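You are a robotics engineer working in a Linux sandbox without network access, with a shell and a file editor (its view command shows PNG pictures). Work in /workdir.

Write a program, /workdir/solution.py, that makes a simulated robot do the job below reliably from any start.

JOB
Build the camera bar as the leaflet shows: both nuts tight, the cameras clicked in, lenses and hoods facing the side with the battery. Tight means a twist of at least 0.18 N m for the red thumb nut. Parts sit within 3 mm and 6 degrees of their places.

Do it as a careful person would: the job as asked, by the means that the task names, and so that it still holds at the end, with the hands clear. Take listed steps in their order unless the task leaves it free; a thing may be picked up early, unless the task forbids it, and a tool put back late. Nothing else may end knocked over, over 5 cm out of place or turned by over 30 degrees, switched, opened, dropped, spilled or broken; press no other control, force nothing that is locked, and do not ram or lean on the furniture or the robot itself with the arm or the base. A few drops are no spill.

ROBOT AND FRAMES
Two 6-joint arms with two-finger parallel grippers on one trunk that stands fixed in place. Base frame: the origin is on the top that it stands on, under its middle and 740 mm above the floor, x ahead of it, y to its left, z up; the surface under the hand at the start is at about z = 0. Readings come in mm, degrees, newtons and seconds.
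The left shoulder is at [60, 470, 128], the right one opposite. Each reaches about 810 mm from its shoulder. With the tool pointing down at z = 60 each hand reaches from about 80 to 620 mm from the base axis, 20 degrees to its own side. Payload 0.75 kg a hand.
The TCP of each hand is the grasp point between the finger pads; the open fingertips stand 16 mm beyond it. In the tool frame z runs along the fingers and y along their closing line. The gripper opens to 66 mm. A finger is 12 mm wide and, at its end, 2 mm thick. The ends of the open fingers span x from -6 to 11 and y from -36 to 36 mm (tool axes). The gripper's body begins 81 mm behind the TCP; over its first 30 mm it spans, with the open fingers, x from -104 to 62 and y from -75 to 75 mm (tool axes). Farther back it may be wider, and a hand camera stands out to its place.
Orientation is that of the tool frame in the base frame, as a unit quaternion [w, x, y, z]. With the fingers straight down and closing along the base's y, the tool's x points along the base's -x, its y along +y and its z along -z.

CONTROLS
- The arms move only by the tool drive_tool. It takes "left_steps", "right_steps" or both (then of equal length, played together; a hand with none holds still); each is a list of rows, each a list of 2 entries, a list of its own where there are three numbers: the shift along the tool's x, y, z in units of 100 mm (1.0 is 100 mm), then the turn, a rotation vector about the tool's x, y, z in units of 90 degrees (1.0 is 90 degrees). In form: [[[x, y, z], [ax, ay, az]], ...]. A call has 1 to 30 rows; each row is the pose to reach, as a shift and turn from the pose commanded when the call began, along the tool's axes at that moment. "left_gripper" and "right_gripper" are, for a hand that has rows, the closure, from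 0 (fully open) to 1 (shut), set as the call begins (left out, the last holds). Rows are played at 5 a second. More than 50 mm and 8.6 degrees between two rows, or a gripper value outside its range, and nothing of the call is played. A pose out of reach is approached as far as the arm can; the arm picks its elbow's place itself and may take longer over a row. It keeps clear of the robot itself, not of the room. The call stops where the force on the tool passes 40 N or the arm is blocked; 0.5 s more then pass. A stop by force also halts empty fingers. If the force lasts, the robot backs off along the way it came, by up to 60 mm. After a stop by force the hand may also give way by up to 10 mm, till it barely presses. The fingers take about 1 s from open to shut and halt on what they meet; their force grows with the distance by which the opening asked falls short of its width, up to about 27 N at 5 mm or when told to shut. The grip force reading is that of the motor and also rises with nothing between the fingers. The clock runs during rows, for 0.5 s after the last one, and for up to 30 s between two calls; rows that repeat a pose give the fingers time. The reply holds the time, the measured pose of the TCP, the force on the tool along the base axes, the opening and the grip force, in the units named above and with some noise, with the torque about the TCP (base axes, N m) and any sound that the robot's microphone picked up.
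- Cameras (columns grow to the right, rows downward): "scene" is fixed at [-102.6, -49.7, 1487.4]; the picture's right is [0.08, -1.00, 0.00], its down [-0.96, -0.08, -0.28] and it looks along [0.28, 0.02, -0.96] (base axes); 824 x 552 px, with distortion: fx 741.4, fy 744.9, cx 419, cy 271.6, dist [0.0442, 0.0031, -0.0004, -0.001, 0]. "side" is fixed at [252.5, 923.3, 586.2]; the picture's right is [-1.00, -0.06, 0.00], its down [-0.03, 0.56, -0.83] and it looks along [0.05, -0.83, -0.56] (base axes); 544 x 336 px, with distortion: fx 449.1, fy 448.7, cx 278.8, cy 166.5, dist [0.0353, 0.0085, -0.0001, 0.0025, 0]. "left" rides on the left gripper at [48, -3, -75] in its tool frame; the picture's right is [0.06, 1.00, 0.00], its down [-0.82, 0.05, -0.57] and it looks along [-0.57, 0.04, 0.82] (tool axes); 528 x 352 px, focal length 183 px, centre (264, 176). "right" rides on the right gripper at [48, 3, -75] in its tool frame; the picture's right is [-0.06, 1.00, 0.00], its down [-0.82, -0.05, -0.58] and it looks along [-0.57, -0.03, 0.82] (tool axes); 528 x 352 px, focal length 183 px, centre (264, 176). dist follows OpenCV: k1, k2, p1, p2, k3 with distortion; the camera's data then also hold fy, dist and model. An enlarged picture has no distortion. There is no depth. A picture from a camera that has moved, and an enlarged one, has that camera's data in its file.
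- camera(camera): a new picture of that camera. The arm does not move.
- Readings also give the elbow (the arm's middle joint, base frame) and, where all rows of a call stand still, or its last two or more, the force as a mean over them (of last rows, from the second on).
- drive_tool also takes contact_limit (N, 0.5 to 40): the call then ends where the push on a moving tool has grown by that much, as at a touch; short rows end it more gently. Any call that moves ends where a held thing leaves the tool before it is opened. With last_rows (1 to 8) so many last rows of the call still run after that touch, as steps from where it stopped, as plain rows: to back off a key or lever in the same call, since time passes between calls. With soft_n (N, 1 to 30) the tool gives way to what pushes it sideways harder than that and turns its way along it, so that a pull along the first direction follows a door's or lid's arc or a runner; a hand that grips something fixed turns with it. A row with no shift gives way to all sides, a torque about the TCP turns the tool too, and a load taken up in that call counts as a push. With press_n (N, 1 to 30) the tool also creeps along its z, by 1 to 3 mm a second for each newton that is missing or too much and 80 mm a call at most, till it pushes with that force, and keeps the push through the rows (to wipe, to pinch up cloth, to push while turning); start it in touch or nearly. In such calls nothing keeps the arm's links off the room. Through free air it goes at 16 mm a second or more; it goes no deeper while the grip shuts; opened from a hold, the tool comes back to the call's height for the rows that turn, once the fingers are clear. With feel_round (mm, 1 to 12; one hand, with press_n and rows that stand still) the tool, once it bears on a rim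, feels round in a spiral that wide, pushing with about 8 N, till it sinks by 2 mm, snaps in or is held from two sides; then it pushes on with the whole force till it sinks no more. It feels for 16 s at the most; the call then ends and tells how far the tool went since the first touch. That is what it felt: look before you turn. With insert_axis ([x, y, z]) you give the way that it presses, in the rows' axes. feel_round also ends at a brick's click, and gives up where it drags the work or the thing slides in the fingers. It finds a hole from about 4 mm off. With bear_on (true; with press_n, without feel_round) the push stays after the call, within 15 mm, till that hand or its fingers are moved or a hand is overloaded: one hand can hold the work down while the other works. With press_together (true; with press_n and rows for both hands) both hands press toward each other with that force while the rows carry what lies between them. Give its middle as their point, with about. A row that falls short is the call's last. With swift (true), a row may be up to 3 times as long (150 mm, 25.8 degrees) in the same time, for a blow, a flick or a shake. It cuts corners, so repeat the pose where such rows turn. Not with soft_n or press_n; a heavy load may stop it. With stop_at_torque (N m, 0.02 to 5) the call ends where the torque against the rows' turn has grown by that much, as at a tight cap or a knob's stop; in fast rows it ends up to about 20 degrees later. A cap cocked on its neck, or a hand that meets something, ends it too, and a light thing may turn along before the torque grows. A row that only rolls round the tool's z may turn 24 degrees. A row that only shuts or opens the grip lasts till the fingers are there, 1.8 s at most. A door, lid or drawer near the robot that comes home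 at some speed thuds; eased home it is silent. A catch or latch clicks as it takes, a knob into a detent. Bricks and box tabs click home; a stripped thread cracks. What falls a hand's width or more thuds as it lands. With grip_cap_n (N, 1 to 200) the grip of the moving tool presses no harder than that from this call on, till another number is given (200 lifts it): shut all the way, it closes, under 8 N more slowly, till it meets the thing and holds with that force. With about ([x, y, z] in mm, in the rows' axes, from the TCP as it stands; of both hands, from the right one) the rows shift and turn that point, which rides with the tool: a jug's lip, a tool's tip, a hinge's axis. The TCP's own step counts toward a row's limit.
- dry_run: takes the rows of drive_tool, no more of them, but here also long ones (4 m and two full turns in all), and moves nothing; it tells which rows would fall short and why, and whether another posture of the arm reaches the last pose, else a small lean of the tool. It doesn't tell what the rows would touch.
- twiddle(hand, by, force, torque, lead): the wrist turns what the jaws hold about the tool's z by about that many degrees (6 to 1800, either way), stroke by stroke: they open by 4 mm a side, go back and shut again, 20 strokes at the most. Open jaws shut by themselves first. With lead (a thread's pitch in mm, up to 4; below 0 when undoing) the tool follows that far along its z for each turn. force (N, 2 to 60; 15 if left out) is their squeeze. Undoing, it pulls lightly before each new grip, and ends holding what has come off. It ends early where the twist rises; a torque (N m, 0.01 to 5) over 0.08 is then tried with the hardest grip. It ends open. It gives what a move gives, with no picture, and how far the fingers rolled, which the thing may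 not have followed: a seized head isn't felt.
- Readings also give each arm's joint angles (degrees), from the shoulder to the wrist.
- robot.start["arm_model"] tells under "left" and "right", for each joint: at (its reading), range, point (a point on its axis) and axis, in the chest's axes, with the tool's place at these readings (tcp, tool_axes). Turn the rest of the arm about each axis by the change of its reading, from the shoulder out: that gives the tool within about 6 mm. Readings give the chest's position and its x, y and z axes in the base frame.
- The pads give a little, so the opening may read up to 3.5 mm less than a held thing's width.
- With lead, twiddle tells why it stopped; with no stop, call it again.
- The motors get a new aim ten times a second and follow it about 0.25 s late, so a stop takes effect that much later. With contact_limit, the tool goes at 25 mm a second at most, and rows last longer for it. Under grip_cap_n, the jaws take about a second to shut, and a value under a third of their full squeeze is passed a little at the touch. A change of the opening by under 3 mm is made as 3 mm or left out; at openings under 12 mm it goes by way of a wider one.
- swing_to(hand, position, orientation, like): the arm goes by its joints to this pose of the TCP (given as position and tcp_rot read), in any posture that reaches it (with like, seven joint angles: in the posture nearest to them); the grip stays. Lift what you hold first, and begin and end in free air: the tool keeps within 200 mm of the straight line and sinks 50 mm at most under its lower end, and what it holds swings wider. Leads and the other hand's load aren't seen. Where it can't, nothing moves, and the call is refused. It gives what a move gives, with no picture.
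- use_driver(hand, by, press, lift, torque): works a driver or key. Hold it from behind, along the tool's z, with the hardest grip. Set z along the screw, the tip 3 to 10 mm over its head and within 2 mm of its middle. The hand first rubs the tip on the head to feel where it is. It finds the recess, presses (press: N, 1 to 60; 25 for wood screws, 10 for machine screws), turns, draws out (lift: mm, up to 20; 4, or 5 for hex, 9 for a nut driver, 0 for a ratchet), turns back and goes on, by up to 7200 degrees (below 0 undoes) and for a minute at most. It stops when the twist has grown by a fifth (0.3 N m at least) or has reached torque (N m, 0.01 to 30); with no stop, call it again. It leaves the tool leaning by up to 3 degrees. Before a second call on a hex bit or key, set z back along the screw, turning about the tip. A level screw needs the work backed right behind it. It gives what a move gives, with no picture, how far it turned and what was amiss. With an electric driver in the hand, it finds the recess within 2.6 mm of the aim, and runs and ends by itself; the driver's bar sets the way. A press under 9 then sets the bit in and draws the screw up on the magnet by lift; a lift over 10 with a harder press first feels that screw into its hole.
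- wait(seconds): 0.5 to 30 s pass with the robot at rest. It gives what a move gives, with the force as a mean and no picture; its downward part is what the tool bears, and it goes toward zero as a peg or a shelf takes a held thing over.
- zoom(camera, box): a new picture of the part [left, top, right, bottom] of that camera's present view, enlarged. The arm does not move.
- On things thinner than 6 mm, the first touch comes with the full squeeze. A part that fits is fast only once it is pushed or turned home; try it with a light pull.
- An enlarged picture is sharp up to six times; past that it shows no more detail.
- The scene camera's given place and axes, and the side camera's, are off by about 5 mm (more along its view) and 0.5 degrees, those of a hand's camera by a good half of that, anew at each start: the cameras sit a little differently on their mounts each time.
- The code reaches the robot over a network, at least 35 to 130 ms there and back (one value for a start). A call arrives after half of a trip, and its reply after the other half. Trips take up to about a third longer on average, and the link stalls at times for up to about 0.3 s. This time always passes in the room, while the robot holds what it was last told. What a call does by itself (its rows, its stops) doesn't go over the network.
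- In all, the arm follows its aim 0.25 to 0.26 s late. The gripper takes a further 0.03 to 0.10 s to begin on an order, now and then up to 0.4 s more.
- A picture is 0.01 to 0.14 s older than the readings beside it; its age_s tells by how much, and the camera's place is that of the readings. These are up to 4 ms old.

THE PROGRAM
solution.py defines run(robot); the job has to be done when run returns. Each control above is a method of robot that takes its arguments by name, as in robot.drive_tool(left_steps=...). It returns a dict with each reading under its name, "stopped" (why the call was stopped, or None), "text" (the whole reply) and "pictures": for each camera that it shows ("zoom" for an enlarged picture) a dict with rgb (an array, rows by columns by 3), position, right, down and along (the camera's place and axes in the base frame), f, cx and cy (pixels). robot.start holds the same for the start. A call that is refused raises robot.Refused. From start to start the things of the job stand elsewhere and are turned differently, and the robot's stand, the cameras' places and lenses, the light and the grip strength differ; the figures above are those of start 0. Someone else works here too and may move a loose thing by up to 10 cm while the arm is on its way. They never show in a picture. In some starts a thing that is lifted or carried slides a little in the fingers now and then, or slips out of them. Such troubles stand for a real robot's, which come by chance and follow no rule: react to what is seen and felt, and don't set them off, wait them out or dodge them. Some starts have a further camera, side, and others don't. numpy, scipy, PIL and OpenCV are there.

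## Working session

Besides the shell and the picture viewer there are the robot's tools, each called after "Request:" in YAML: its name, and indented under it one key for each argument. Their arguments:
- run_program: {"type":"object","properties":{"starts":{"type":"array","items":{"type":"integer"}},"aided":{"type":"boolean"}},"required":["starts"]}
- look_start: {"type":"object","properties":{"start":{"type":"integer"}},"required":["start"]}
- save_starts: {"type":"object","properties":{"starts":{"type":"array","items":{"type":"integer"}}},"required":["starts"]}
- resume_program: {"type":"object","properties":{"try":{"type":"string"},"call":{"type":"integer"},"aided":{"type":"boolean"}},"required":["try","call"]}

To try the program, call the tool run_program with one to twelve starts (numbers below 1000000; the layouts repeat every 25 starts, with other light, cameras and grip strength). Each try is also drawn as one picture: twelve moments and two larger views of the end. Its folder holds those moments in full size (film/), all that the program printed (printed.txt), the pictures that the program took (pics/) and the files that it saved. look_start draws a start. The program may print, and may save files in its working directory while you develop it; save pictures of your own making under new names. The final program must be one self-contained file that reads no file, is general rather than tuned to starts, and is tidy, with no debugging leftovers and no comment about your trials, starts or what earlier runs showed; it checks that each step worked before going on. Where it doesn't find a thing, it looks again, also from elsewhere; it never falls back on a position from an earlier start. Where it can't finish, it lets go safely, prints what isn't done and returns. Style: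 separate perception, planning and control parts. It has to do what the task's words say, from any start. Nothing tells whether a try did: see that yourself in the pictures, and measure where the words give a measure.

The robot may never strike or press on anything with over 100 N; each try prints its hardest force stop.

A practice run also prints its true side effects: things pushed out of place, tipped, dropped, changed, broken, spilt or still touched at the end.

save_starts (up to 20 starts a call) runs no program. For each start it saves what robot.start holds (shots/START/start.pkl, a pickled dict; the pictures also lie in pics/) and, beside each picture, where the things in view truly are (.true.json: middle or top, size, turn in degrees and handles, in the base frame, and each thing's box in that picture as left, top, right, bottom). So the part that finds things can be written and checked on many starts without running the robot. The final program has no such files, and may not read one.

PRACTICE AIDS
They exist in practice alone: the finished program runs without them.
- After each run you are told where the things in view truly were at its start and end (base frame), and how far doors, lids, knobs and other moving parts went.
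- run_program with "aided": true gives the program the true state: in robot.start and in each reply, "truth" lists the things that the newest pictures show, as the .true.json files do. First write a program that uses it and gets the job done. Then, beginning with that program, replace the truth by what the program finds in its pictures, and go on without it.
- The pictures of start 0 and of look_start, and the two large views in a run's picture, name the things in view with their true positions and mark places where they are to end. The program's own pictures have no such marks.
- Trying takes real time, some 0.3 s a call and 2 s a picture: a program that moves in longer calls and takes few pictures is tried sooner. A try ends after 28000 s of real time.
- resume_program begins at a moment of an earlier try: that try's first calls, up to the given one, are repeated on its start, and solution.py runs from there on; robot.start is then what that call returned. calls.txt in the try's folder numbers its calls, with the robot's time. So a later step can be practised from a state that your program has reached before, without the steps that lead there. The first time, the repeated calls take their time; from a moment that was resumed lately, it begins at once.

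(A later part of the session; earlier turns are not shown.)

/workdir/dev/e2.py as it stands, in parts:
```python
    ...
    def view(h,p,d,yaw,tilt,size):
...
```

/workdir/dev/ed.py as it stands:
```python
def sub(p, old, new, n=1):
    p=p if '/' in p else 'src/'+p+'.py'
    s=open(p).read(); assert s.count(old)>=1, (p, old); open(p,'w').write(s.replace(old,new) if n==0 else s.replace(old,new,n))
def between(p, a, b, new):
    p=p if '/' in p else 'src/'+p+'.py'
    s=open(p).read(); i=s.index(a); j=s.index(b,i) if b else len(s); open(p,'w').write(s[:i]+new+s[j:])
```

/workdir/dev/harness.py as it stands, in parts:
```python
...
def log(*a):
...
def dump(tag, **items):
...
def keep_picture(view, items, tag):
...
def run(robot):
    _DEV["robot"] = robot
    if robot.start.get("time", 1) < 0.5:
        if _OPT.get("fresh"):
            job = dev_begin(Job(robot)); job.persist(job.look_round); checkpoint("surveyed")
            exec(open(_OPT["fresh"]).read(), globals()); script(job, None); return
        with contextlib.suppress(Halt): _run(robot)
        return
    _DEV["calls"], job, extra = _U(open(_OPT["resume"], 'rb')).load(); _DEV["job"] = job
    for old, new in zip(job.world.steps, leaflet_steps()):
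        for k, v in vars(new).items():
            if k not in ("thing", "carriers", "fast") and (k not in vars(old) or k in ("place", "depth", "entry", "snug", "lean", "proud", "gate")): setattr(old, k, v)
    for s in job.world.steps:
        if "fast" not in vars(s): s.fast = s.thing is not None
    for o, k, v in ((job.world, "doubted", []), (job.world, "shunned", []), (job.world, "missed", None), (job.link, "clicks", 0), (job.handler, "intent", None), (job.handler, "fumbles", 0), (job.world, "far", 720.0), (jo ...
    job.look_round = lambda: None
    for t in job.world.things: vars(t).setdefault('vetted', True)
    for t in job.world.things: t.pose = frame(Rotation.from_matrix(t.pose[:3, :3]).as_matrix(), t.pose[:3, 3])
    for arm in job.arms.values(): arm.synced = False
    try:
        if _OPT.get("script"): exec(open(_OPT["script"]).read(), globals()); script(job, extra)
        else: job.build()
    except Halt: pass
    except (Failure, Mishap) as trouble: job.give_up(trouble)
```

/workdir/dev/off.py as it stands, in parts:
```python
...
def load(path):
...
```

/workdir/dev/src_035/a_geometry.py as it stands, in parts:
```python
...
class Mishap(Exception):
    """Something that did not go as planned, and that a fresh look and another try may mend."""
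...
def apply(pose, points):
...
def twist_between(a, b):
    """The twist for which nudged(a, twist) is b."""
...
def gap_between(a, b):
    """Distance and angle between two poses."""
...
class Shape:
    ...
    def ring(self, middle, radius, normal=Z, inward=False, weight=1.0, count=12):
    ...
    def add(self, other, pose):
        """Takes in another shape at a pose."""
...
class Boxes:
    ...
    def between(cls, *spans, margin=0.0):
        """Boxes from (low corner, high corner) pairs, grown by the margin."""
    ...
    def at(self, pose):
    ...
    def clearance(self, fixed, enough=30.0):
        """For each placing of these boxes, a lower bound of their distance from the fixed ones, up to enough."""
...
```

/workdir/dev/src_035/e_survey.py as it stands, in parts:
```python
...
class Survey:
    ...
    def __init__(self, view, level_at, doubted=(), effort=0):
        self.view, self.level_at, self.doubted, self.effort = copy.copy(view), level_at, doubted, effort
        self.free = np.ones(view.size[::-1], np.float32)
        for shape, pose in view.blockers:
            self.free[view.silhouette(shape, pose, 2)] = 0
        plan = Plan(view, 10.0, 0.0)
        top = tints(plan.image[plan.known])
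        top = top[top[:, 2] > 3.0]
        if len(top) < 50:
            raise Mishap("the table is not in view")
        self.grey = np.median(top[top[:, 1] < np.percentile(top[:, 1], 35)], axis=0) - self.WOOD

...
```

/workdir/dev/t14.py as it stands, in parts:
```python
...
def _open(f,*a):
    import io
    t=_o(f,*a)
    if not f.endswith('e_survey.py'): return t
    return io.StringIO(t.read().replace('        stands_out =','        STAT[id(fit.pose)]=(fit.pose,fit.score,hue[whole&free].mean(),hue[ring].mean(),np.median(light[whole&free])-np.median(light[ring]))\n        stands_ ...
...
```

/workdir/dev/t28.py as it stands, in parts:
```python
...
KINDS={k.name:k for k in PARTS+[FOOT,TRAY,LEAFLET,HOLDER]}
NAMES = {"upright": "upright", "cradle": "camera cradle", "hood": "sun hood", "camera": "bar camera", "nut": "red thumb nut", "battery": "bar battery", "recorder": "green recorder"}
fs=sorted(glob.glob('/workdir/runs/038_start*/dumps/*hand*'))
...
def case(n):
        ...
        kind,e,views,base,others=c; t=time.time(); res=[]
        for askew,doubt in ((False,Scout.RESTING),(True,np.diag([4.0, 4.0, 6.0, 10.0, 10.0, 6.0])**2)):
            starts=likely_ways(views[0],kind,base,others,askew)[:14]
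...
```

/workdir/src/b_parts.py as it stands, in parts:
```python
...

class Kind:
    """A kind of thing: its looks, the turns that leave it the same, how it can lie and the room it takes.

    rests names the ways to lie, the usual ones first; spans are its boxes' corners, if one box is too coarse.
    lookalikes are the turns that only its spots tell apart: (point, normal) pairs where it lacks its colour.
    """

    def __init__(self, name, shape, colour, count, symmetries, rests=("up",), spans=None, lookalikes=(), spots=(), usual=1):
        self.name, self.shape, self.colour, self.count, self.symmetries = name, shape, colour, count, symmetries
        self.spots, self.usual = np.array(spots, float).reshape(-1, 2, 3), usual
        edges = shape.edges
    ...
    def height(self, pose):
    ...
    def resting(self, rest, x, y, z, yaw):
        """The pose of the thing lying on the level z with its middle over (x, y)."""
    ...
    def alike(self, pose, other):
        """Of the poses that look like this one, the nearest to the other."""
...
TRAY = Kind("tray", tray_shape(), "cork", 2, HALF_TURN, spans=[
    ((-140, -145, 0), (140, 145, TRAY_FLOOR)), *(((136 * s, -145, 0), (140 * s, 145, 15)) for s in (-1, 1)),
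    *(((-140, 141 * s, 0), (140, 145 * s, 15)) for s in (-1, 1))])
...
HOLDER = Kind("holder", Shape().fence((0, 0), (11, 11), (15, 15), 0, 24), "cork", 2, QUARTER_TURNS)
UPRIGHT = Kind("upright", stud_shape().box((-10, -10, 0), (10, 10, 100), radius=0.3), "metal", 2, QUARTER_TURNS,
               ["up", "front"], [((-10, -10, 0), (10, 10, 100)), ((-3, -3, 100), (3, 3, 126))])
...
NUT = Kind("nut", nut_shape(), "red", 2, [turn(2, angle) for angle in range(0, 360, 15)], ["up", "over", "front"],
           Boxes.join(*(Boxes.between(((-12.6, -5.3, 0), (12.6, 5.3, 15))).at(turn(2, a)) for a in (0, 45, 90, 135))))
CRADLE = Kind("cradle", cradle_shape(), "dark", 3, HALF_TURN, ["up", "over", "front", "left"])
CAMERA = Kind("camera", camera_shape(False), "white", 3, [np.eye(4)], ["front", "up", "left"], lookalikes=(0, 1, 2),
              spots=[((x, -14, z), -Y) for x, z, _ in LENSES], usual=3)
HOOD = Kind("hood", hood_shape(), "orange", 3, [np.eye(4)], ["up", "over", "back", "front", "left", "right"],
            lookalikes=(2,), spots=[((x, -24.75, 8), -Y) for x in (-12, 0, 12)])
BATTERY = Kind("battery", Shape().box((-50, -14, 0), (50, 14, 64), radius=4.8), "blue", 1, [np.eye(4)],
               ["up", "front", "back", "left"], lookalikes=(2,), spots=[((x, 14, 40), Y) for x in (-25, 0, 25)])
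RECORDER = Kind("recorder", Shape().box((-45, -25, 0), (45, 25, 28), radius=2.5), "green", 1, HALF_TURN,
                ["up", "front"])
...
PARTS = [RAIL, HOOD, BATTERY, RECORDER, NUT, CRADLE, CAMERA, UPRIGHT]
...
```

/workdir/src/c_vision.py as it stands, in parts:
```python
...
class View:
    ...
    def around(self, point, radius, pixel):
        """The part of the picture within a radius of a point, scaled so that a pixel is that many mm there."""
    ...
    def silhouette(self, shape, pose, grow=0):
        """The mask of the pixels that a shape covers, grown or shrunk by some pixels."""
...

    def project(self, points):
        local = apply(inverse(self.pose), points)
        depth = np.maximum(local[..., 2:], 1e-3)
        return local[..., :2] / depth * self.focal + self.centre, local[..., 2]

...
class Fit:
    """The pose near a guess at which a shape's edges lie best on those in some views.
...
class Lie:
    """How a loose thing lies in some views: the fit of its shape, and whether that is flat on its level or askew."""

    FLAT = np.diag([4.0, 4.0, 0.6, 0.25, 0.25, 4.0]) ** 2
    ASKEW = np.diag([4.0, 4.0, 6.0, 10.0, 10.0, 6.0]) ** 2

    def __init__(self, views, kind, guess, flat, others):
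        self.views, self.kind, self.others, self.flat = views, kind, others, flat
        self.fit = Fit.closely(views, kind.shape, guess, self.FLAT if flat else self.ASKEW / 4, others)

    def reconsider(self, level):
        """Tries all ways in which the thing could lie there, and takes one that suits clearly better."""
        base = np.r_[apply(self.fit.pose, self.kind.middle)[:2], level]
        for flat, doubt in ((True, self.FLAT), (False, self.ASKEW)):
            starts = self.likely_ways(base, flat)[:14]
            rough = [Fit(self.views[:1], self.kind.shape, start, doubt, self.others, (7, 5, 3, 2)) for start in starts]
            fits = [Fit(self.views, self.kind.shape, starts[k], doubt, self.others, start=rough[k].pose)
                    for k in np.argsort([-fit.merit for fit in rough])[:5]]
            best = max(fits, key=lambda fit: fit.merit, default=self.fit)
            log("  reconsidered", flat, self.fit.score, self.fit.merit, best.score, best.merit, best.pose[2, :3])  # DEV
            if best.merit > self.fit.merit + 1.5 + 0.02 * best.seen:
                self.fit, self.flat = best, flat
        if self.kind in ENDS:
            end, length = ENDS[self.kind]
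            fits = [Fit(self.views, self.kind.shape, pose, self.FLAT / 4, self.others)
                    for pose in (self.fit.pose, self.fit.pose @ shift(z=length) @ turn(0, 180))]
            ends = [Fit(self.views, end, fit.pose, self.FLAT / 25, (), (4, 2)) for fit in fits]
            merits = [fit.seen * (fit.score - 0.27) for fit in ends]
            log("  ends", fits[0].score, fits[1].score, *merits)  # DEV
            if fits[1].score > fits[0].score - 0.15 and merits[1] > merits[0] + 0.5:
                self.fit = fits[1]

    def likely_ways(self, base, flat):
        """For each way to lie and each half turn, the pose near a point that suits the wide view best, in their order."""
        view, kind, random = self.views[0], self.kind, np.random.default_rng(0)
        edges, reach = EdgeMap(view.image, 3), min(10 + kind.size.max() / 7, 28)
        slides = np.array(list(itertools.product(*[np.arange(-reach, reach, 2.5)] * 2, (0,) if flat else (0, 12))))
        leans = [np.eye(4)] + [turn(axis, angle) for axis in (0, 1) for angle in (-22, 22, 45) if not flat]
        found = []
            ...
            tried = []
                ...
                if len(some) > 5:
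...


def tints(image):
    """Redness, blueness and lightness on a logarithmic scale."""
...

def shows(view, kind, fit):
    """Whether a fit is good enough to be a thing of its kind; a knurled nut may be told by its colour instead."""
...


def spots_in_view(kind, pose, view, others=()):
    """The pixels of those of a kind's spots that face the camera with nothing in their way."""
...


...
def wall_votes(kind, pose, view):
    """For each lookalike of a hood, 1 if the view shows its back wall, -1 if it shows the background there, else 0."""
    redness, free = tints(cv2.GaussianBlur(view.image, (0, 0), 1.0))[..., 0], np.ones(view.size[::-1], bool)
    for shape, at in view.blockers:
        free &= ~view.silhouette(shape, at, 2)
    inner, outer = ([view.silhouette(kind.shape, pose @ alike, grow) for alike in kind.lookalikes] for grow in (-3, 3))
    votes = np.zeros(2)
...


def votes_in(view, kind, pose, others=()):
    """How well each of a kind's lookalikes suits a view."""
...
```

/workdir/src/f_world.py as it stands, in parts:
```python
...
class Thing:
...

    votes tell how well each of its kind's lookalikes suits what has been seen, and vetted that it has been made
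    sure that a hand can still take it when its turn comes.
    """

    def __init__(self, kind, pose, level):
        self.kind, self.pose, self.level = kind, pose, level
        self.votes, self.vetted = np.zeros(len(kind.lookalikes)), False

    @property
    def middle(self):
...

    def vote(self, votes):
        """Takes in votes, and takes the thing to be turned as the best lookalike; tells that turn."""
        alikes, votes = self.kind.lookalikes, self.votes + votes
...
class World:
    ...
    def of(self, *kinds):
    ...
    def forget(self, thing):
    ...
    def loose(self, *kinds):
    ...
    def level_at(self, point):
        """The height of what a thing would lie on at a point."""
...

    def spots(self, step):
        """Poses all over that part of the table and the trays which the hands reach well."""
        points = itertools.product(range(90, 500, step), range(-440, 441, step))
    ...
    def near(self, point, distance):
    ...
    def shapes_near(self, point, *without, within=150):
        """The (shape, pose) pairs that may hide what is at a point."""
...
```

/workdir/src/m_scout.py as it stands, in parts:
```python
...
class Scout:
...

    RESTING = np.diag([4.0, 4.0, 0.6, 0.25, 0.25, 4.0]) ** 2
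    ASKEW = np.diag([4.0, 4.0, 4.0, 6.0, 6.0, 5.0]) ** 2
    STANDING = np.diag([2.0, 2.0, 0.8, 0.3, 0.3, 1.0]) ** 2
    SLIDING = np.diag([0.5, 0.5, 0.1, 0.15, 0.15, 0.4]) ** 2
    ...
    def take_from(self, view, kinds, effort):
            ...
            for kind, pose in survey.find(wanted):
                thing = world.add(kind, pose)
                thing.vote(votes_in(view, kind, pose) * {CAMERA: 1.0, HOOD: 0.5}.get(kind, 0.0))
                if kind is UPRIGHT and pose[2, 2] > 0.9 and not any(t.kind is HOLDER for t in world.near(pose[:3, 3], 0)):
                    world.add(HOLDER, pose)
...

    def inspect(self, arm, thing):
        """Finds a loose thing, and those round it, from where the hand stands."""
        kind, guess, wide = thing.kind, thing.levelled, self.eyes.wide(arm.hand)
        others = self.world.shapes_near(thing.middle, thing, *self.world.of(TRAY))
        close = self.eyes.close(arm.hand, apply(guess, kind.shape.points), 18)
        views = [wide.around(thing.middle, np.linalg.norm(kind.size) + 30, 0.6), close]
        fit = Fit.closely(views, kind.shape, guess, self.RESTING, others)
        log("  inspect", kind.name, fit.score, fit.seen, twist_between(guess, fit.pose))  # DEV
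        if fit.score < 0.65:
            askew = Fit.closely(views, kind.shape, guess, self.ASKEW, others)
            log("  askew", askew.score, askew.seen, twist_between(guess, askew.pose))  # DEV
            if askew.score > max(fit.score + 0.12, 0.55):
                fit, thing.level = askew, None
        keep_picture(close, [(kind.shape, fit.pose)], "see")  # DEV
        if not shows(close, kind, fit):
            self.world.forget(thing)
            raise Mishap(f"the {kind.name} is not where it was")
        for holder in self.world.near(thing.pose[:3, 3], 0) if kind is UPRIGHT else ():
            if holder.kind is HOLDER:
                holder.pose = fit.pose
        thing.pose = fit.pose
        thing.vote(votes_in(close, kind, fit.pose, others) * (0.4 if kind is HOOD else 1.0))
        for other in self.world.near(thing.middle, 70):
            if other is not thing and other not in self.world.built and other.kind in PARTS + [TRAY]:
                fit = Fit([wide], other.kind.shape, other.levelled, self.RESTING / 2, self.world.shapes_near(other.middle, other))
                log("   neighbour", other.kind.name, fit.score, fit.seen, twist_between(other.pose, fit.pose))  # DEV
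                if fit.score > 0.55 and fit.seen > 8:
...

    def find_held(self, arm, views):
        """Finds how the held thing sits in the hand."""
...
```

```bash
cd /workdir; export OMP_NUM_THREADS=1; cat > /tmp/e1.py <<'EOF'
exec(open('dev/ed.py').read())
between('m_scout', '    def inspect(self, arm, thing):', '    def find_held(self, arm, views):', '''    def inspect(self, arm, thing):
        """Finds a loose thing, and those round it, from where the hand stands."""
        kind, guess, wide = thing.kind, thing.levelled, self.eyes.wide(arm.hand)
        others = self.world.shapes_near(thing.middle, thing, *self.world.of(TRAY))
        close = self.eyes.close(arm.hand, apply(guess, kind.shape.points), 18 if thing.familiar else 35)
        views = [wide.around(thing.middle, np.linalg.norm(kind.size) + 30, 0.6), close]
        lie, level = Lie(views, kind, guess, thing.level is not None, others), self.world.level_under(thing)
        log("  inspect", kind.name, lie.fit.score, lie.fit.seen, twist_between(guess, lie.fit.pose))  # DEV
        if lie.fit.score < 0.65 or not thing.familiar:
            lie.reconsider(level)
        keep_picture(close, [(kind.shape, lie.fit.pose)], "see")  # DEV
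        if not shows(close, kind, lie.fit, 0.56) or self.world.overlaps(thing, lie.fit.pose):
            self.world.forget(thing)
            raise Mishap(f"the {kind.name} is not where it was")
        for holder in self.world.of(HOLDER) if kind is UPRIGHT and lie.fit.pose[2, 2] > 0.99 else ():
            if np.linalg.norm(holder.pose[:3, 3] - thing.pose[:3, 3]) < 20:
                holder.pose = lie.fit.pose
        thing.found_at(lie.fit.pose, level if lie.flat else None)
        thing.vote(votes_in(close, kind, thing.pose, others) * (0.4 if kind is HOOD else 1.0))
        for other in set(self.world.near(thing.middle, 70)) & set(self.world.loose(TRAY, *PARTS)) - {thing}:
            fit = Fit([wide], other.kind.shape, other.levelled, Lie.FLAT / 2, self.world.shapes_near(other.middle, other))
            log("   neighbour", other.kind.name, fit.score, fit.seen, twist_between(other.pose, fit.pose))  # DEV
            if fit.score > 0.55 and fit.seen > 8:
                other.pose = fit.pose

''')
sub('m_scout', '''    RESTING = np.diag([4.0, 4.0, 0.6, 0.25, 0.25, 4.0]) ** 2
    ASKEW = np.diag([4.0, 4.0, 4.0, 6.0, 6.0, 5.0]) ** 2
''', '')
sub('m_scout', '''                thing = world.add(kind, pose)
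''', '''                thing = world.add(kind, pose)
                thing.familiar = not (effort or world.surveyed)
''')
sub('f_world', '''    votes tell how well each of its kind's lookalikes suits what has been seen, and vetted that it has been made
    sure that a hand can still take it when its turn comes.
''', '''    votes tell how well each of its kind's lookalikes suits what has been seen, familiar that there is little doubt
    about how it lies, and vetted that it has been made sure that a hand can still take it when its turn comes.
''')
sub('f_world', '''        self.votes, self.vetted = np.zeros(len(kind.lookalikes)), False
''', '''        self.votes, self.familiar, self.vetted = np.zeros(len(kind.lookalikes)), False, False
''')
sub('f_world', '''    def vote(self, votes):
''', '''    def found_at(self, pose, level):
        """Takes the pose that a close look has shown; if that is quite another, the votes so far are void."""
        pose = self.kind.alike(pose, self.pose)
        if gap_between(self.pose, pose)[1] > 45:
            self.votes[:] = 0.0
        self.pose, self.level, self.familiar = pose, level, True

    def vote(self, votes):
''')
sub('f_world', '''    def spots(self, step):
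''', '''    def level_under(self, thing):
        """The height from which a thing rises, though it may lean on something."""
        if thing.level is not None:
            return thing.level
        return max(self.level_at(thing.middle), thing.middle[2] - thing.kind.height(thing.pose) / 2 - 12)

    def overlaps(self, thing, pose):
        """Whether a thing at a pose would be where another part is known to be."""
        boxes = thing.kind.boxes.at(pose)
        return any(other.familiar and boxes.clearance(other.kind.boxes.at(other.pose)) < -9
                   for other in self.loose(thing.kind) if other is not thing)

    def spots(self, step):
''')
between('c_vision', 'def shows(view, kind, fit):', 'def spots_in_view', '''def shows(view, kind, fit, least=0.5):
    """Whether a fit is good enough to be a thing of its kind; a middling one needs the colour, which alone tells a nut."""
    redness, body = tints(view.image)[..., 0], view.silhouette(kind.shape, fit.pose, -2)
    for shape, pose in view.blockers:
        body &= ~view.silhouette(shape, pose)
    if fit.score > 0.65 or not body.any():
        return fit.score > least
    log("   red", np.median(redness[body]), (redness[body] > np.percentile(redness, 20) + 0.3).mean())  # DEV
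    if kind is NUT:
        return fit.score > 0.2 and (redness[body] > np.percentile(redness, 20) + 0.3).mean() > 0.7
    low, high = {"orange": (0.3, 9), "green": (-9, 0), "blue": (-9, 0.15)}.get(kind.colour, (-0.25, 0.33))
    return fit.score > least and low < np.median(redness[body]) < high


''')
EOF
python3 /tmp/e1.py; sed -i "s/for t in job.world.things: vars(t).setdefault('vetted', True)/for t in job.world.things: vars(t).setdefault('vetted', True); vars(t).setdefault('familiar', True)/" dev/harness.py; sed -i 's/Scout.RESTING/Lie.FLAT/' dev/t28.py; grep -n "RESTING\|ASKEW" src/*.py; grep -n "def clearance" -A22 src/a_geometry.py; cat dev/off.py
```

```text
src/c_vision.py:253:    ASKEW = np.diag([4.0, 4.0, 6.0, 10.0, 10.0, 6.0]) ** 2
src/c_vision.py:257:        self.fit = Fit.closely(views, kind.shape, guess, self.FLAT if flat else self.ASKEW / 4, others)
src/c_vision.py:262:        for flat, doubt in ((True, self.FLAT), (False, self.ASKEW)):
253:    def clearance(self, fixed, enough=30.0):
254-        """For each placing of these boxes, a lower bound of their distance from the fixed ones, up to enough."""
255-        poses = self.poses.reshape((-1,) + self.poses.shape[-3:])
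256-        result = np.full(len(poses), enough)
257-        reach = np.einsum("nkij,kj->nki", np.abs(poses[..., :3, :3]), self.halves) + enough
258-        low, high = poses[..., :3, 3] - reach, poses[..., :3, 3] + reach
259-        for pose, half in zip(fixed.poses, fixed.halves):
260-            extent = np.abs(pose[:3, :3]) @ half
261-            n, k = np.nonzero(((low < pose[:3, 3] + extent) & (high > pose[:3, 3] - extent)).all(axis=-1))
262-            if len(n):
263-                np.minimum.at(result, n, self._apart(inverse(pose) @ poses[n, k], half, self.halves[k]))
264-        return result.reshape(self.poses.shape[:-3])
265-
266-    @staticmethod
267-    def _apart(poses, a, b):
268-        """The widest gap along any separating axis between an unturned box a and boxes b at the poses."""
269-        r, t = poses[:, :3, :3], poses[:, :3, 3]
270-        size = np.abs(r)
271-        faces = np.maximum(np.abs(t) - a - np.einsum("nij,nj->ni", size, b),
272-                           np.abs(np.einsum("nij,ni->nj", r, t)) - b - a @ size)
273-        i, j = [1, 2, 0], [2, 0, 1]
274-        edges = (np.abs(t[:, j, None] * r[:, i] - t[:, i, None] * r[:, j])
275-                 - a[i, None] * size[:, j] - a[j, None] * size[:, i]
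"""offline helpers: exec(open('/workdir/dev/off.py').read())"""
import glob, json, pickle, sys, os, types
os.environ['OMP_NUM_THREADS']='1'
for _f in sorted(glob.glob('/workdir/src/*.py'))+['/workdir/dev/harness.py']: exec(compile(open(_f).read(),_f,'exec'),globals())
def log(*a):
    if VERBOSE: print(*map(_fmt,a))
VERBOSE=True
def keep_picture(*a): pass
def load(path):
    _DEV['robot']=None
    n,job,extra=_U(open(path,'rb')).load(); _DEV['job']=job
    return job,extra
def pic(path):
    d=json.load(open(path[:-4]+'.json')); d['rgb']=cv2.imread(path)[:,:,::-1].copy(); return d
def draw(view,items,scale=2,gamma=0.6):
    im=cv2.resize((255*(view.image[:,:,::-1]/255.)**gamma).astype(np.uint8),None,fx=scale,fy=scale,interpolation=cv2.INTER_CUBIC)
    for k,(shape,pose) in enumerate(items):
        c=Contour(view,shape,pose,[it for j,it in enumerate(items) if j!=k])
        for p,h in zip(c.pixels,c.half):
            a=((p-h*0.5+0.5)*scale-0.5)*16; b=((p+h*0.5+0.5)*scale-0.5)*16
            cv2.line(im,tuple(int(x) for x in a),tuple(int(x) for x in b),((0,255,0),(255,0,255))[k%2],1,cv2.LINE_AA,4)
    return im
```

```bash
cd /workdir; export OMP_NUM_THREADS=1; cat > dev/t30.py <<'EOF'
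_n=__name__; __name__='x'
exec(open('/workdir/dev/t28.py').read())
VERBOSE=False
ks=[UPRIGHT,CRADLE,HOOD,CAMERA,NUT,BATTERY,RECORDER]
for n in range(int(sys.argv[1]),len(fs),2):
    c=case(n)
    if c is None: continue
    kind,e,views,base,others=c; rng=np.random.default_rng(n)
    wrong=[k for k in ks if k is not kind][rng.integers(6)]
    lie=Lie(views,wrong,wrong.resting('up',*base,17.),True,others); lie.reconsider(base[2]); f=lie.fit
    print('%3d %-8s as %-8s flat %d %.2f seen %3.0f %s'%(n,kind.name,wrong.name,lie.flat,f.score,f.seen,'<<<' if shows(views[1],wrong,f,0.56) else ''),flush=True)
EOF
(python3 dev/t30.py 0 > /tmp/o0.txt &  python3 dev/t30.py 1 > /tmp/o1.txt; wait); cat /tmp/o0.txt /tmp/o1.txt | sort -k7 -n -r | head -24
```

```text
 65 cradle   as hood     flat 0 0.86 seen 165 <<<
  1 hood     as camera   flat 0 0.86 seen  67 <<<
  9 camera   as hood     flat 1 0.85 seen 102 <<<
 68 hood     as camera   flat 0 0.83 seen  87 <<<
 35 upright  as cradle   flat 0 0.78 seen 114 <<<
 34 upright  as cradle   flat 0 0.77 seen 129 <<<
 11 nut      as upright  flat 0 0.77 seen  71 <<<
 70 recorder as camera   flat 1 0.76 seen  68 <<<
 14 recorder as upright  flat 0 0.72 seen 101 <<<
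 89 camera   as recorder flat 0 0.71 seen  95 <<<
 54 hood     as cradle   flat 0 0.70 seen 139 <<<
 20 battery  as recorder flat 0 0.70 seen  47 <<<
 15 recorder as battery  flat 1 0.70 seen  85 <<<
 64 upright  as nut      flat 0 0.69 seen  24 <<<
 26 hood     as recorder flat 0 0.69 seen 100 <<<
 84 recorder as camera   flat 0 0.68 seen  80 <<<
 32 nut      as recorder flat 0 0.68 seen  80 <<<
 22 hood     as battery  flat 0 0.68 seen  81 <<<
103 upright  as nut      flat 0 0.67 seen  22 <<<
 21 battery  as cradle   flat 0 0.67 seen  91 <<<
 99 hood     as recorder flat 0 0.66 seen  81 <<<
 67 hood     as battery  flat 0 0.66 seen  70 <<<
 66 cradle   as recorder flat 1 0.66 seen  67 <<<
 49 hood     as upright  flat 0 0.66 seen  46 <<<
```

```bash
cd /workdir; export OMP_NUM_THREADS=1; cat > dev/t30.py <<'EOF'
_n=__name__; __name__='x'
exec(open('/workdir/dev/t28.py').read())
VERBOSE=False
ks=[UPRIGHT,CRADLE,HOOD,CAMERA,NUT,BATTERY,RECORDER]
out={}
for n in range(int(sys.argv[1]),len(fs),2):
    c=case(n)
    if c is None: continue
    kind,e,views,base,others=c; rng=np.random.default_rng(n)
    d=pickle.load(open(fs[n],'rb'))
    for wrong in rng.permutation([k for k in ks if k is not kind])[:2]:
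        lie=Lie(views,wrong,wrong.resting('up',*base,17.),True,others); lie.reconsider(base[2]); f=lie.fit
        dist=min([np.linalg.norm(apply(f.pose,wrong.middle)-t['centre']) for t in d['truth'] if t['name']==NAMES[wrong.name]]+[999])
        out[n,wrong.name]=(f.pose,lie.flat,f.score,f.seen,dist)
pickle.dump(out,open('/tmp/wrong%s.pkl'%sys.argv[1],'wb'))
EOF
(python3 dev/t30.py 0 &  python3 dev/t30.py 1; wait)
cat > dev/t31.py <<'EOF'
_n=__name__; __name__='x'
exec(open('/workdir/dev/t28.py').read())
VERBOSE=False
W={}; R={}
for k in '01': W.update(pickle.load(open('/tmp/wrong%s.pkl'%k,'rb'))); R.update(pickle.load(open('/tmp/lie%s.pkl'%k,'rb')))
def feats(kind,views,pose,others):
    view=views[1]; t=tints(view.image); body=view.silhouette(kind.shape,pose,-2); ring=view.silhouette(kind.shape,pose,22)&~view.silhouette(kind.shape,pose,4)
    for s,p in view.blockers: m=~view.silhouette(s,p,2); body&=m; ring&=m
    if not body.any() or not ring.any(): return None
    f=Fit(views,kind.shape,pose,Lie.FLAT/400,others,(2,)); g=Fit(views,kind.shape,pose,Lie.FLAT/400,(),(2,))
    return np.r_[np.median(t[body],axis=0)[:2],np.median(t[body][:,2])-np.median(t[ring][:,2]),f.seen/g.seen]
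rows=[]
for n in R:
    kind,e,views,base,others=case(n); p,flat,s=R[n]
    rows.append((kind.name,1,s,feats(kind,views,p,others),kind.name,n))
    for (m,name),(p,flat,s,seen,dist) in W.items():
        if m==n and dist>12 and s>0.54: rows.append((name,0,s,feats(KINDS[name],views,p,others),kind.name,n))
pickle.dump(rows,open('/tmp/rows.pkl','wb'))
for name in NAMES:
    good=np.array([np.r_[r[2],r[3]] for r in rows if r[0]==name and r[1] and r[3] is not None])
    print(name,'true',len(good),'min',good.min(0),'max',good.max(0))
    for r in rows:
        if r[0]==name and not r[1]: print('    %.2f'%r[2],r[3],r[4],r[5])
EOF
python3 dev/t31.py
```

```text
upright true 16 min [ 0.74  0.01 -0.09  0.35  0.92] max [0.84 0.05 0.   1.66 1.  ]
    0.72 [-0.43 -0.37  0.26  1.  ] recorder 14
    0.71 [ 0.09 -0.1  -0.58  1.  ] cradle 16
    0.59 [-0.03  0.   -0.01  0.88] battery 20
    0.55 [ 0.03 -0.04  0.44  1.  ] camera 46
    0.68 [ 0.08 -0.11 -0.61  1.  ] cradle 66
    0.54 [ 0.18 -0.28  0.08  1.  ] recorder 70
    0.63 [-0.33 -0.38  0.1   1.  ] recorder 84
    0.54 [ 0.01 -0.06  0.77  1.  ] hood 94
    0.61 [ 0.59 -0.53 -0.01  1.  ] hood 1
    0.65 [ 0.32 -0.49 -0.38  1.  ] hood 13
    0.56 [ 0.1  -0.11 -0.44  1.  ] cradle 17
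    0.55 [ 0.02 -0.01  0.29  1.  ] camera 29
    0.54 [ 0.03 -0.04  0.45  1.  ] camera 47
    0.63 [ 0.16 -0.31 -0.4   1.  ] recorder 69
    0.56 [ 0.1  -0.25  0.58  0.99] cradle 81
    0.65 [-0.41 -0.38  0.11  1.  ] recorder 83
    0.60 [ 0.61 -1.2  -0.14  1.  ] hood 99
    0.74 [ 0.06 -0.05 -0.23  0.88] nut 101
cradle true 17 min [ 0.74  0.   -0.14 -0.99  0.62] max [ 0.84  0.11 -0.06  0.12  1.  ]
    0.75 [ 0.66 -0.67 -0.61  1.  ] hood 12
    0.64 [ 0.68 -0.83 -0.19  1.  ] hood 22
    0.72 [0.02 0.   0.51 1.  ] camera 28
    0.77 [0.03 0.01 0.88 1.  ] upright 34
    0.71 [ 0.14 -0.24 -0.17  1.  ] upright 38
    0.75 [ 0.01 -0.06  0.67  1.  ] camera 40
    0.69 [ 0.04 -0.04  1.39  1.  ] upright 44
    0.74 [ 0.05 -0.07  1.19  0.74] upright 58
    0.72 [ 0.03 -0.09  0.42  1.  ] camera 90
    0.70 [ 0.58 -1.1   0.17  1.  ] hood 100
    0.62 [ 0.15 -0.2  -0.2   1.  ] upright 104
    0.75 [ 0.13 -0.17 -0.11  1.  ] nut 11
    0.67 [-0.01 -0.03 -0.04  0.99] battery 21
    0.65 [ 0.61 -0.67  0.22  1.  ] hood 27
    0.73 [ 0.01 -0.06  0.29  1.  ] camera 41
    0.68 [-0.16 -0.27  0.63  1.  ] recorder 69
    0.66 [ 0.52 -0.68  0.87  1.  ] hood 93
    0.60 [ 0.24 -0.56  0.45  1.  ] nut 101
    0.67 [ 0.16 -0.2  -0.23  1.  ] upright 103
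hood true 20 min [ 0.78  0.5  -1.13 -0.83  0.94] max [ 0.87  0.67 -0.56  1.08  1.  ]
    0.68 [ 0.04 -0.06  0.65  1.  ] upright 4
    0.54 [-0.27  0.49  0.    1.  ] battery 6
    0.60 [ 0.71 -0.89 -0.21  0.91] nut 32
    0.84 [ 0.08 -0.11 -0.55  1.  ] cradle 66
    0.83 [ 0.02 -0.07  0.93  1.  ] camera 88
    0.67 [ 0.04 -0.06  0.54  1.  ] upright 5
    0.63 [-0.28  0.5   0.18  1.  ] battery 7
    0.68 [-0.33 -0.34  0.37  1.  ] recorder 15
    0.75 [ 0.09 -0.1  -0.52  1.  ] cradle 17
    0.68 [ 0.13 -0.12 -0.22  1.  ] upright 25
    0.62 [ 0.06 -0.05  0.03  1.  ] upright 35
    0.58 [ 0.02 -0.08 -0.06  1.  ] cradle 53
    0.68 [ 0.03 -0.1  -0.41  1.  ] cradle 81
camera true 14 min [ 0.81  0.   -0.13  0.22  1.  ] max [ 0.87  0.09 -0.01  1.17  1.  ]
    0.85 [ 0.6  -0.54 -0.02  1.  ] hood 0
    0.59 [ 0.04 -0.06  0.74  0.94] upright 4
    0.64 [-0.25  0.48  0.04  1.  ] battery 6
    0.61 [-0.41 -0.37  0.3   1.  ] nut 10
    0.83 [ 0.67 -0.8  -0.11  1.  ] hood 22
    0.63 [ 0.14 -0.14 -0.33  1.  ] upright 24
    0.66 [ 0.02 -0.07 -0.09  1.  ] cradle 52
    0.77 [ 0.64 -0.92 -0.34  1.  ] hood 54
    0.58 [ 0.06 -0.07 -0.11  0.82] upright 58
    0.63 [ 0.06 -0.08 -0.31  1.  ] upright 64
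    0.76 [-0.16 -0.26  0.65  1.  ] recorder 70
    0.70 [ 0.61 -0.76 -0.64  0.96] hood 86
    0.79 [ 0.6  -1.13 -0.21  1.  ] hood 100
    0.67 [ 0.11 -0.12  0.04  1.  ] cradle 3
    0.77 [-0.41 -0.36  0.87  0.96] nut 11
    0.71 [ 0.64 -0.66 -0.    1.  ] hood 13
    0.69 [-0.32 -0.33  0.4   1.  ] recorder 15
    0.77 [ 0.62 -0.69 -0.15  1.  ] hood 23
    0.67 [ 0.13 -0.13  0.11  1.  ] upright 25
    0.68 [ 0.08 -0.07 -0.27  1.  ] cradle 31
    0.54 [ 0.19 -0.53  0.73  1.  ] upright 39
    0.59 [ 0.04 -0.04  0.46  1.  ] upright 45
    0.87 [ 0.51 -0.66  0.72  1.  ] hood 49
    0.63 [ 0.03 -0.04  0.07  0.8 ] upright 59
    0.69 [ 0.08 -0.12 -0.54  1.  ] cradle 65
    0.83 [ 0.61 -0.85  0.34  1.  ] hood 67
nut true 12 min [ 0.66  0.46 -0.3  -0.75  1.  ] max [ 0.8   1.16 -0.13  0.6   1.  ]
    0.59 [ 0.17 -0.18 -0.45  1.  ] cradle 2
    0.66 [ 0.64 -0.68  0.36  1.  ] hood 12
    0.55 [-0.35 -0.34 -0.01  1.  ] recorder 14
    0.63 [ 0.57 -0.6   0.25  1.  ] hood 26
    0.58 [ 0.19 -0.25 -0.24  1.  ] cradle 72
    0.68 [ 0.1  -0.32 -0.37  1.  ] cradle 82
    0.63 [ 0.   -0.01  1.03  1.  ] upright 104
    0.56 [ 0.1  -0.17  0.09  1.  ] camera 61
    0.68 [ 0.12 -0.15 -0.86  1.  ] upright 63
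    0.67 [ 0.87 -1.53 -0.77  1.  ] hood 85
    0.57 [ 0.58 -0.88  0.02  1.  ] hood 93
battery true 4 min [ 0.65 -0.33  0.   -0.01  0.84] max [ 0.87 -0.03  0.53  0.68  1.  ]
    0.57 [-0.39 -0.36  0.59  0.93] nut 10
    0.60 [ 0.03 -0.01  0.22  1.  ] camera 28
    0.55 [ 0.2  -0.43 -0.12  1.  ] cradle 30
    0.62 [ 0.04 -0.04  0.56  1.  ] camera 46
    0.57 [ 0.1  -0.18 -0.07  1.  ] cradle 52
    0.60 [ 0.05 -0.07 -0.61  1.  ] upright 64
    0.67 [ 0.6  -0.82  0.28  0.65] hood 68
    0.61 [ 0.17 -0.24  0.03  0.73] cradle 72
    0.73 [-0.36 -0.4   0.22  1.  ] recorder 84
    0.55 [ 0.18 -0.3   0.24  1.  ] nut 92
    0.57 [ 0.43 -0.65  0.21  0.99] hood 94
    0.68 [ 0.59 -0.53 -0.07  1.  ] hood 1
    0.58 [ 0.05 -0.07  0.2   1.  ] upright 5
    0.56 [ 0.05  0.   -0.34  0.96] nut 33
    0.58 [ 0.5  -0.64  0.44  0.86] hood 49
    0.61 [ 0.6  -0.82 -0.51  0.9 ] hood 55
    0.62 [ 0.13 -0.2   0.33  1.  ] camera 61
    0.61 [ 0.09 -0.13 -0.49  1.  ] cradle 65
    0.66 [ 0.6  -0.8   0.38  0.84] hood 67
    0.56 [ 0.11 -0.14  0.14  1.  ] cradle 71
    0.67 [-0.33 -0.38  0.1   1.  ] recorder 83
    0.64 [ 0.16 -0.43 -0.65  0.98] hood 85
    0.65 [ 0.03 -0.09  0.78  1.  ] camera 89
recorder true 6 min [ 0.83 -0.4  -0.39  0.24  1.  ] max [ 0.86 -0.18 -0.28  0.7   1.  ]
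    0.57 [ 0.12 -0.12  0.01  1.  ] cradle 2
    0.64 [ 0.04 -0.02  0.91  1.  ] upright 24
    0.68 [ 0.05  0.   -0.03  0.97] nut 32
    0.73 [ 0.5  -0.63  0.54  0.87] hood 48
    0.74 [ 0.6  -0.83  0.42  1.  ] hood 68
    0.54 [ 0.13 -0.31 -0.1   0.91] cradle 82
    0.55 [ 0.13 -0.33 -0.37  1.  ] hood 86
    0.62 [ 0.11 -0.12  0.02  1.  ] cradle 3
    0.65 [-0.32  0.52  0.03  1.  ] battery 7
    0.63 [ 0.09 -0.11  1.1   1.  ] camera 9
    0.63 [ 0.56 -0.54 -0.24  1.  ] hood 23
    0.60 [ 0.16 -0.31  0.47  1.  ] nut 43
    0.58 [ 0.04 -0.04  1.17  1.  ] upright 45
    0.77 [ 0.04 -0.04  0.57  1.  ] camera 47
    0.62 [ 0.05 -0.08 -0.6   1.  ] upright 63
    0.67 [ 0.   -0.06  0.94  1.  ] camera 87
    0.61 [ 0.13 -0.15 -0.16  1.  ] upright 103
```

```bash
cd /workdir; export OMP_NUM_THREADS=1; cat > /tmp/e1.py <<'EOF'
exec(open('dev/ed.py').read())
between('c_vision', 'def shows(view, kind, fit, least=0.5):', 'def spots_in_view', '''def coloured(view, kind, pose):
    """Whether what a view shows within a kind's outline could be its colour."""
    tint, free = tints(view.image), view.unblocked(0)
    body = tint[view.silhouette(kind.shape, pose, -2) & free]
    ring = tint[view.silhouette(kind.shape, pose, 22) & ~view.silhouette(kind.shape, pose, 4) & free]
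    if not len(body) or not len(ring):
        return False
    seen = np.median(body, axis=0) - Z * np.median(ring[:, 2])
    log("   colour", seen, (body[:, 0] > np.percentile(tint[..., 0], 20) + 0.3).mean())  # DEV
    if kind is NUT:
        return (body[:, 0] > np.percentile(tint[..., 0], 20) + 0.3).mean() > 0.7
    return all(low < value < high for value, (low, high) in zip(seen, CLOSE_COLOURS[kind.colour]))


def shows(view, kind, fit):
    """Whether a fit is good enough to be a thing of its kind; a knurled nut may be told by its colour instead."""
    if kind is not NUT or fit.score > 0.62:
        return fit.score > 0.5
    return fit.score > 0.2 and coloured(view, kind, fit.pose)


''')
sub('c_vision', '''    def project(self, points):
''', '''    def unblocked(self, margin):
        """The mask of the pixels that are clear of the view's blockers."""
        free = np.ones(self.size[::-1], bool)
        for shape, pose in self.blockers:
            free &= ~self.silhouette(shape, pose, margin)
        return free

    def project(self, points):
''')
sub('c_vision', '''    redness, free = tints(cv2.GaussianBlur(view.image, (0, 0), 1.0))[..., 0], np.ones(view.size[::-1], bool)
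    for shape, at in view.blockers:
        free &= ~view.silhouette(shape, at, 2)
''', '''    redness, free = tints(cv2.GaussianBlur(view.image, (0, 0), 1.0))[..., 0], view.unblocked(2)
''')
sub('e_survey', '''        self.free = np.ones(view.size[::-1], np.float32)
        for shape, pose in view.blockers:
            self.free[view.silhouette(shape, pose, 2)] = 0
''', '''        self.free = view.unblocked(2).astype(np.float32)
''')
sub('b_parts', '''

class Kind:''', '''# The ranges of redness, blueness and lightness against what is round it that a colour has in a hand's close view.
ANY, GREYISH = (-9, 9), ((-0.2, 0.27), (-0.35, 0.25))
CLOSE_COLOURS = {"dark": (*GREYISH, (-9, 0.3)), "white": (*GREYISH, (0, 9)), "metal": (*GREYISH, (0.05, 9)),
                 "orange": ((0.3, 9), (-9, -0.3), ANY), "green": ((-9, -0.05), (-9, 0), ANY), "blue": ((-9, 0.1), (-0.15, 9), ANY)}


class Kind:''')
sub('c_vision', '''    """How a loose thing lies in some views: the fit of its shape, and whether that is flat on its level or askew."""
''', '''    """How a loose thing lies in some views: the fit of its shape, and whether that is flat on its level or askew.

    expected tells that it lies much as it was guessed to.
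    """
''')
sub('c_vision', '''        self.views, self.kind, self.others, self.flat = views, kind, others, flat
''', '''        self.views, self.kind, self.others, self.flat, self.expected = views, kind, others, flat, True
''')
sub('c_vision', '''                self.fit, self.flat = best, flat
''', '''                self.fit, self.flat, self.expected = best, flat, False
''')
sub('c_vision', '''    def likely_ways(self, base, flat):
''', '''    def convinces(self, familiar):
        """Whether the thing is there; as many a box suits some way to lie, a new one has to show its colour too."""
        view, kind, fit = self.views[-1], self.kind, self.fit
        if familiar and self.expected:
            return shows(view, kind, fit)
        return fit.score > (0.45 if kind is NUT else 0.6) and coloured(view, kind, fit.pose)

    def likely_ways(self, base, flat):
''')
sub('m_scout', 'if not shows(close, kind, lie.fit, 0.56) or self', 'if not lie.convinces(thing.familiar) or self')
EOF
python3 /tmp/e1.py; cat > dev/t32.py <<'EOF'
_n=__name__; __name__='x'
exec(open('/workdir/dev/t28.py').read())
VERBOSE=False
W={}; R={}
for k in '01': W.update(pickle.load(open('/tmp/wrong%s.pkl'%k,'rb'))); R.update(pickle.load(open('/tmp/lie%s.pkl'%k,'rb')))
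ok=bad=0
for n in R:
    kind,e,views,base,others=case(n); p,flat,s=R[n]
    if not (s>0.6 and coloured(views[1],kind,p)): print('rejected',n,kind.name,s)
    for (m,name),(p,flat,s,seen,dist) in W.items():
        if m==n and dist>12:
            if s>(0.45 if name=='nut' else 0.6) and coloured(views[1],KINDS[name],p): bad+=1; print('accepted',n,kind.name,'as',name,'%.2f'%s)
            else: ok+=1
print(ok,bad)
EOF
python3 dev/t32.py
```

```text
accepted 0 hood as nut 0.53
accepted 12 hood as nut 0.66
accepted 26 hood as nut 0.63
accepted 32 nut as hood 0.60
accepted 38 upright as cradle 0.71
accepted 46 camera as battery 0.62
accepted 64 upright as battery 0.60
accepted 70 recorder as camera 0.76
accepted 104 upright as cradle 0.62
accepted 3 cradle as camera 0.67
accepted 11 nut as cradle 0.75
accepted 21 battery as cradle 0.67
accepted 25 upright as camera 0.67
accepted 41 camera as cradle 0.73
accepted 55 hood as nut 0.52
accepted 59 upright as camera 0.63
accepted 65 cradle as battery 0.61
accepted 85 hood as nut 0.67
accepted 89 camera as battery 0.65
rejected 91 nut 0.7229239379040309
accepted 93 hood as nut 0.57
accepted 99 hood as nut 0.51
accepted 103 upright as cradle 0.67
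156 22
```

```bash
cd /workdir; export OMP_NUM_THREADS=1; cat > /tmp/e1.py <<'EOF'
exec(open('dev/ed.py').read())
between('c_vision', '    log("   colour", seen', 'def spots_in_view', '''    log("   colour", seen)  # DEV
    return all(low < value < high for value, (low, high) in zip(seen, CLOSE_COLOURS[kind.colour]))


def shows(view, kind, fit):
    """Whether a fit is good enough to be a thing of its kind; a knurled nut may be told by its redness instead."""
    if kind is not NUT or fit.score > 0.62:
        return fit.score > 0.5
    redness, body = tints(view.image)[..., 0], view.silhouette(kind.shape, fit.pose, -2) & view.unblocked(0)
    return fit.score > 0.2 and body.any() and (redness[body] > np.percentile(redness, 20) + 0.3).mean() > 0.7


''')
between('b_parts', 'CLOSE_COLOURS = {', '\n\nclass Kind:', '''CLOSE_COLOURS = {"dark": (*GREYISH, (-9, 0.3)), "white": (*GREYISH, (0, 9)), "metal": (*GREYISH, (0.05, 9)),
                 "orange": ((0.3, 9), (-9, -0.35), ANY), "red": ((0.33, 9), (-0.55, 9), ANY),
                 "green": ((-9, -0.05), (-9, 0), ANY), "blue": ((-9, 0.1), (-0.15, 9), ANY)}
''')
EOF
python3 /tmp/e1.py; python3 dev/t32.py | tail -30 | cut -c1-50 | paste - - -; ls runs/038_start*/dumps/*table*
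```

```text
accepted 32 nut as hood 0.60	accepted 38 upright as cradle 0.71	accepted 46 camera as battery 0.62
accepted 64 upright as battery 0.60	accepted 70 recorder as camera 0.76	accepted 104 upright as cradle 0.62
accepted 3 cradle as camera 0.67	accepted 11 nut as cradle 0.75	accepted 21 battery as cradle 0.67
accepted 25 upright as camera 0.67	accepted 41 camera as cradle 0.73	accepted 59 upright as camera 0.63
accepted 65 cradle as battery 0.61	accepted 89 camera as battery 0.65	accepted 103 upright as cradle 0.67
163 15		
runs/038_start26/dumps/0203_table.pkl
runs/038_start26/dumps/0315_table.pkl
runs/038_start26/dumps/0394_table.pkl
runs/038_start27/dumps/0175_table.pkl
runs/038_start27/dumps/0298_table.pkl
runs/038_start27/dumps/0364_table.pkl
runs/038_start28/dumps/0190_table.pkl
runs/038_start28/dumps/0308_table.pkl
runs/038_start28/dumps/0387_table.pkl
runs/038_start30/dumps/0172_table.pkl
runs/038_start30/dumps/0276_table.pkl
runs/038_start30/dumps/0385_table.pkl
runs/038_start32/dumps/0174_table.pkl
runs/038_start32/dumps/0286_table.pkl
runs/038_start32/dumps/0394_table.pkl
```

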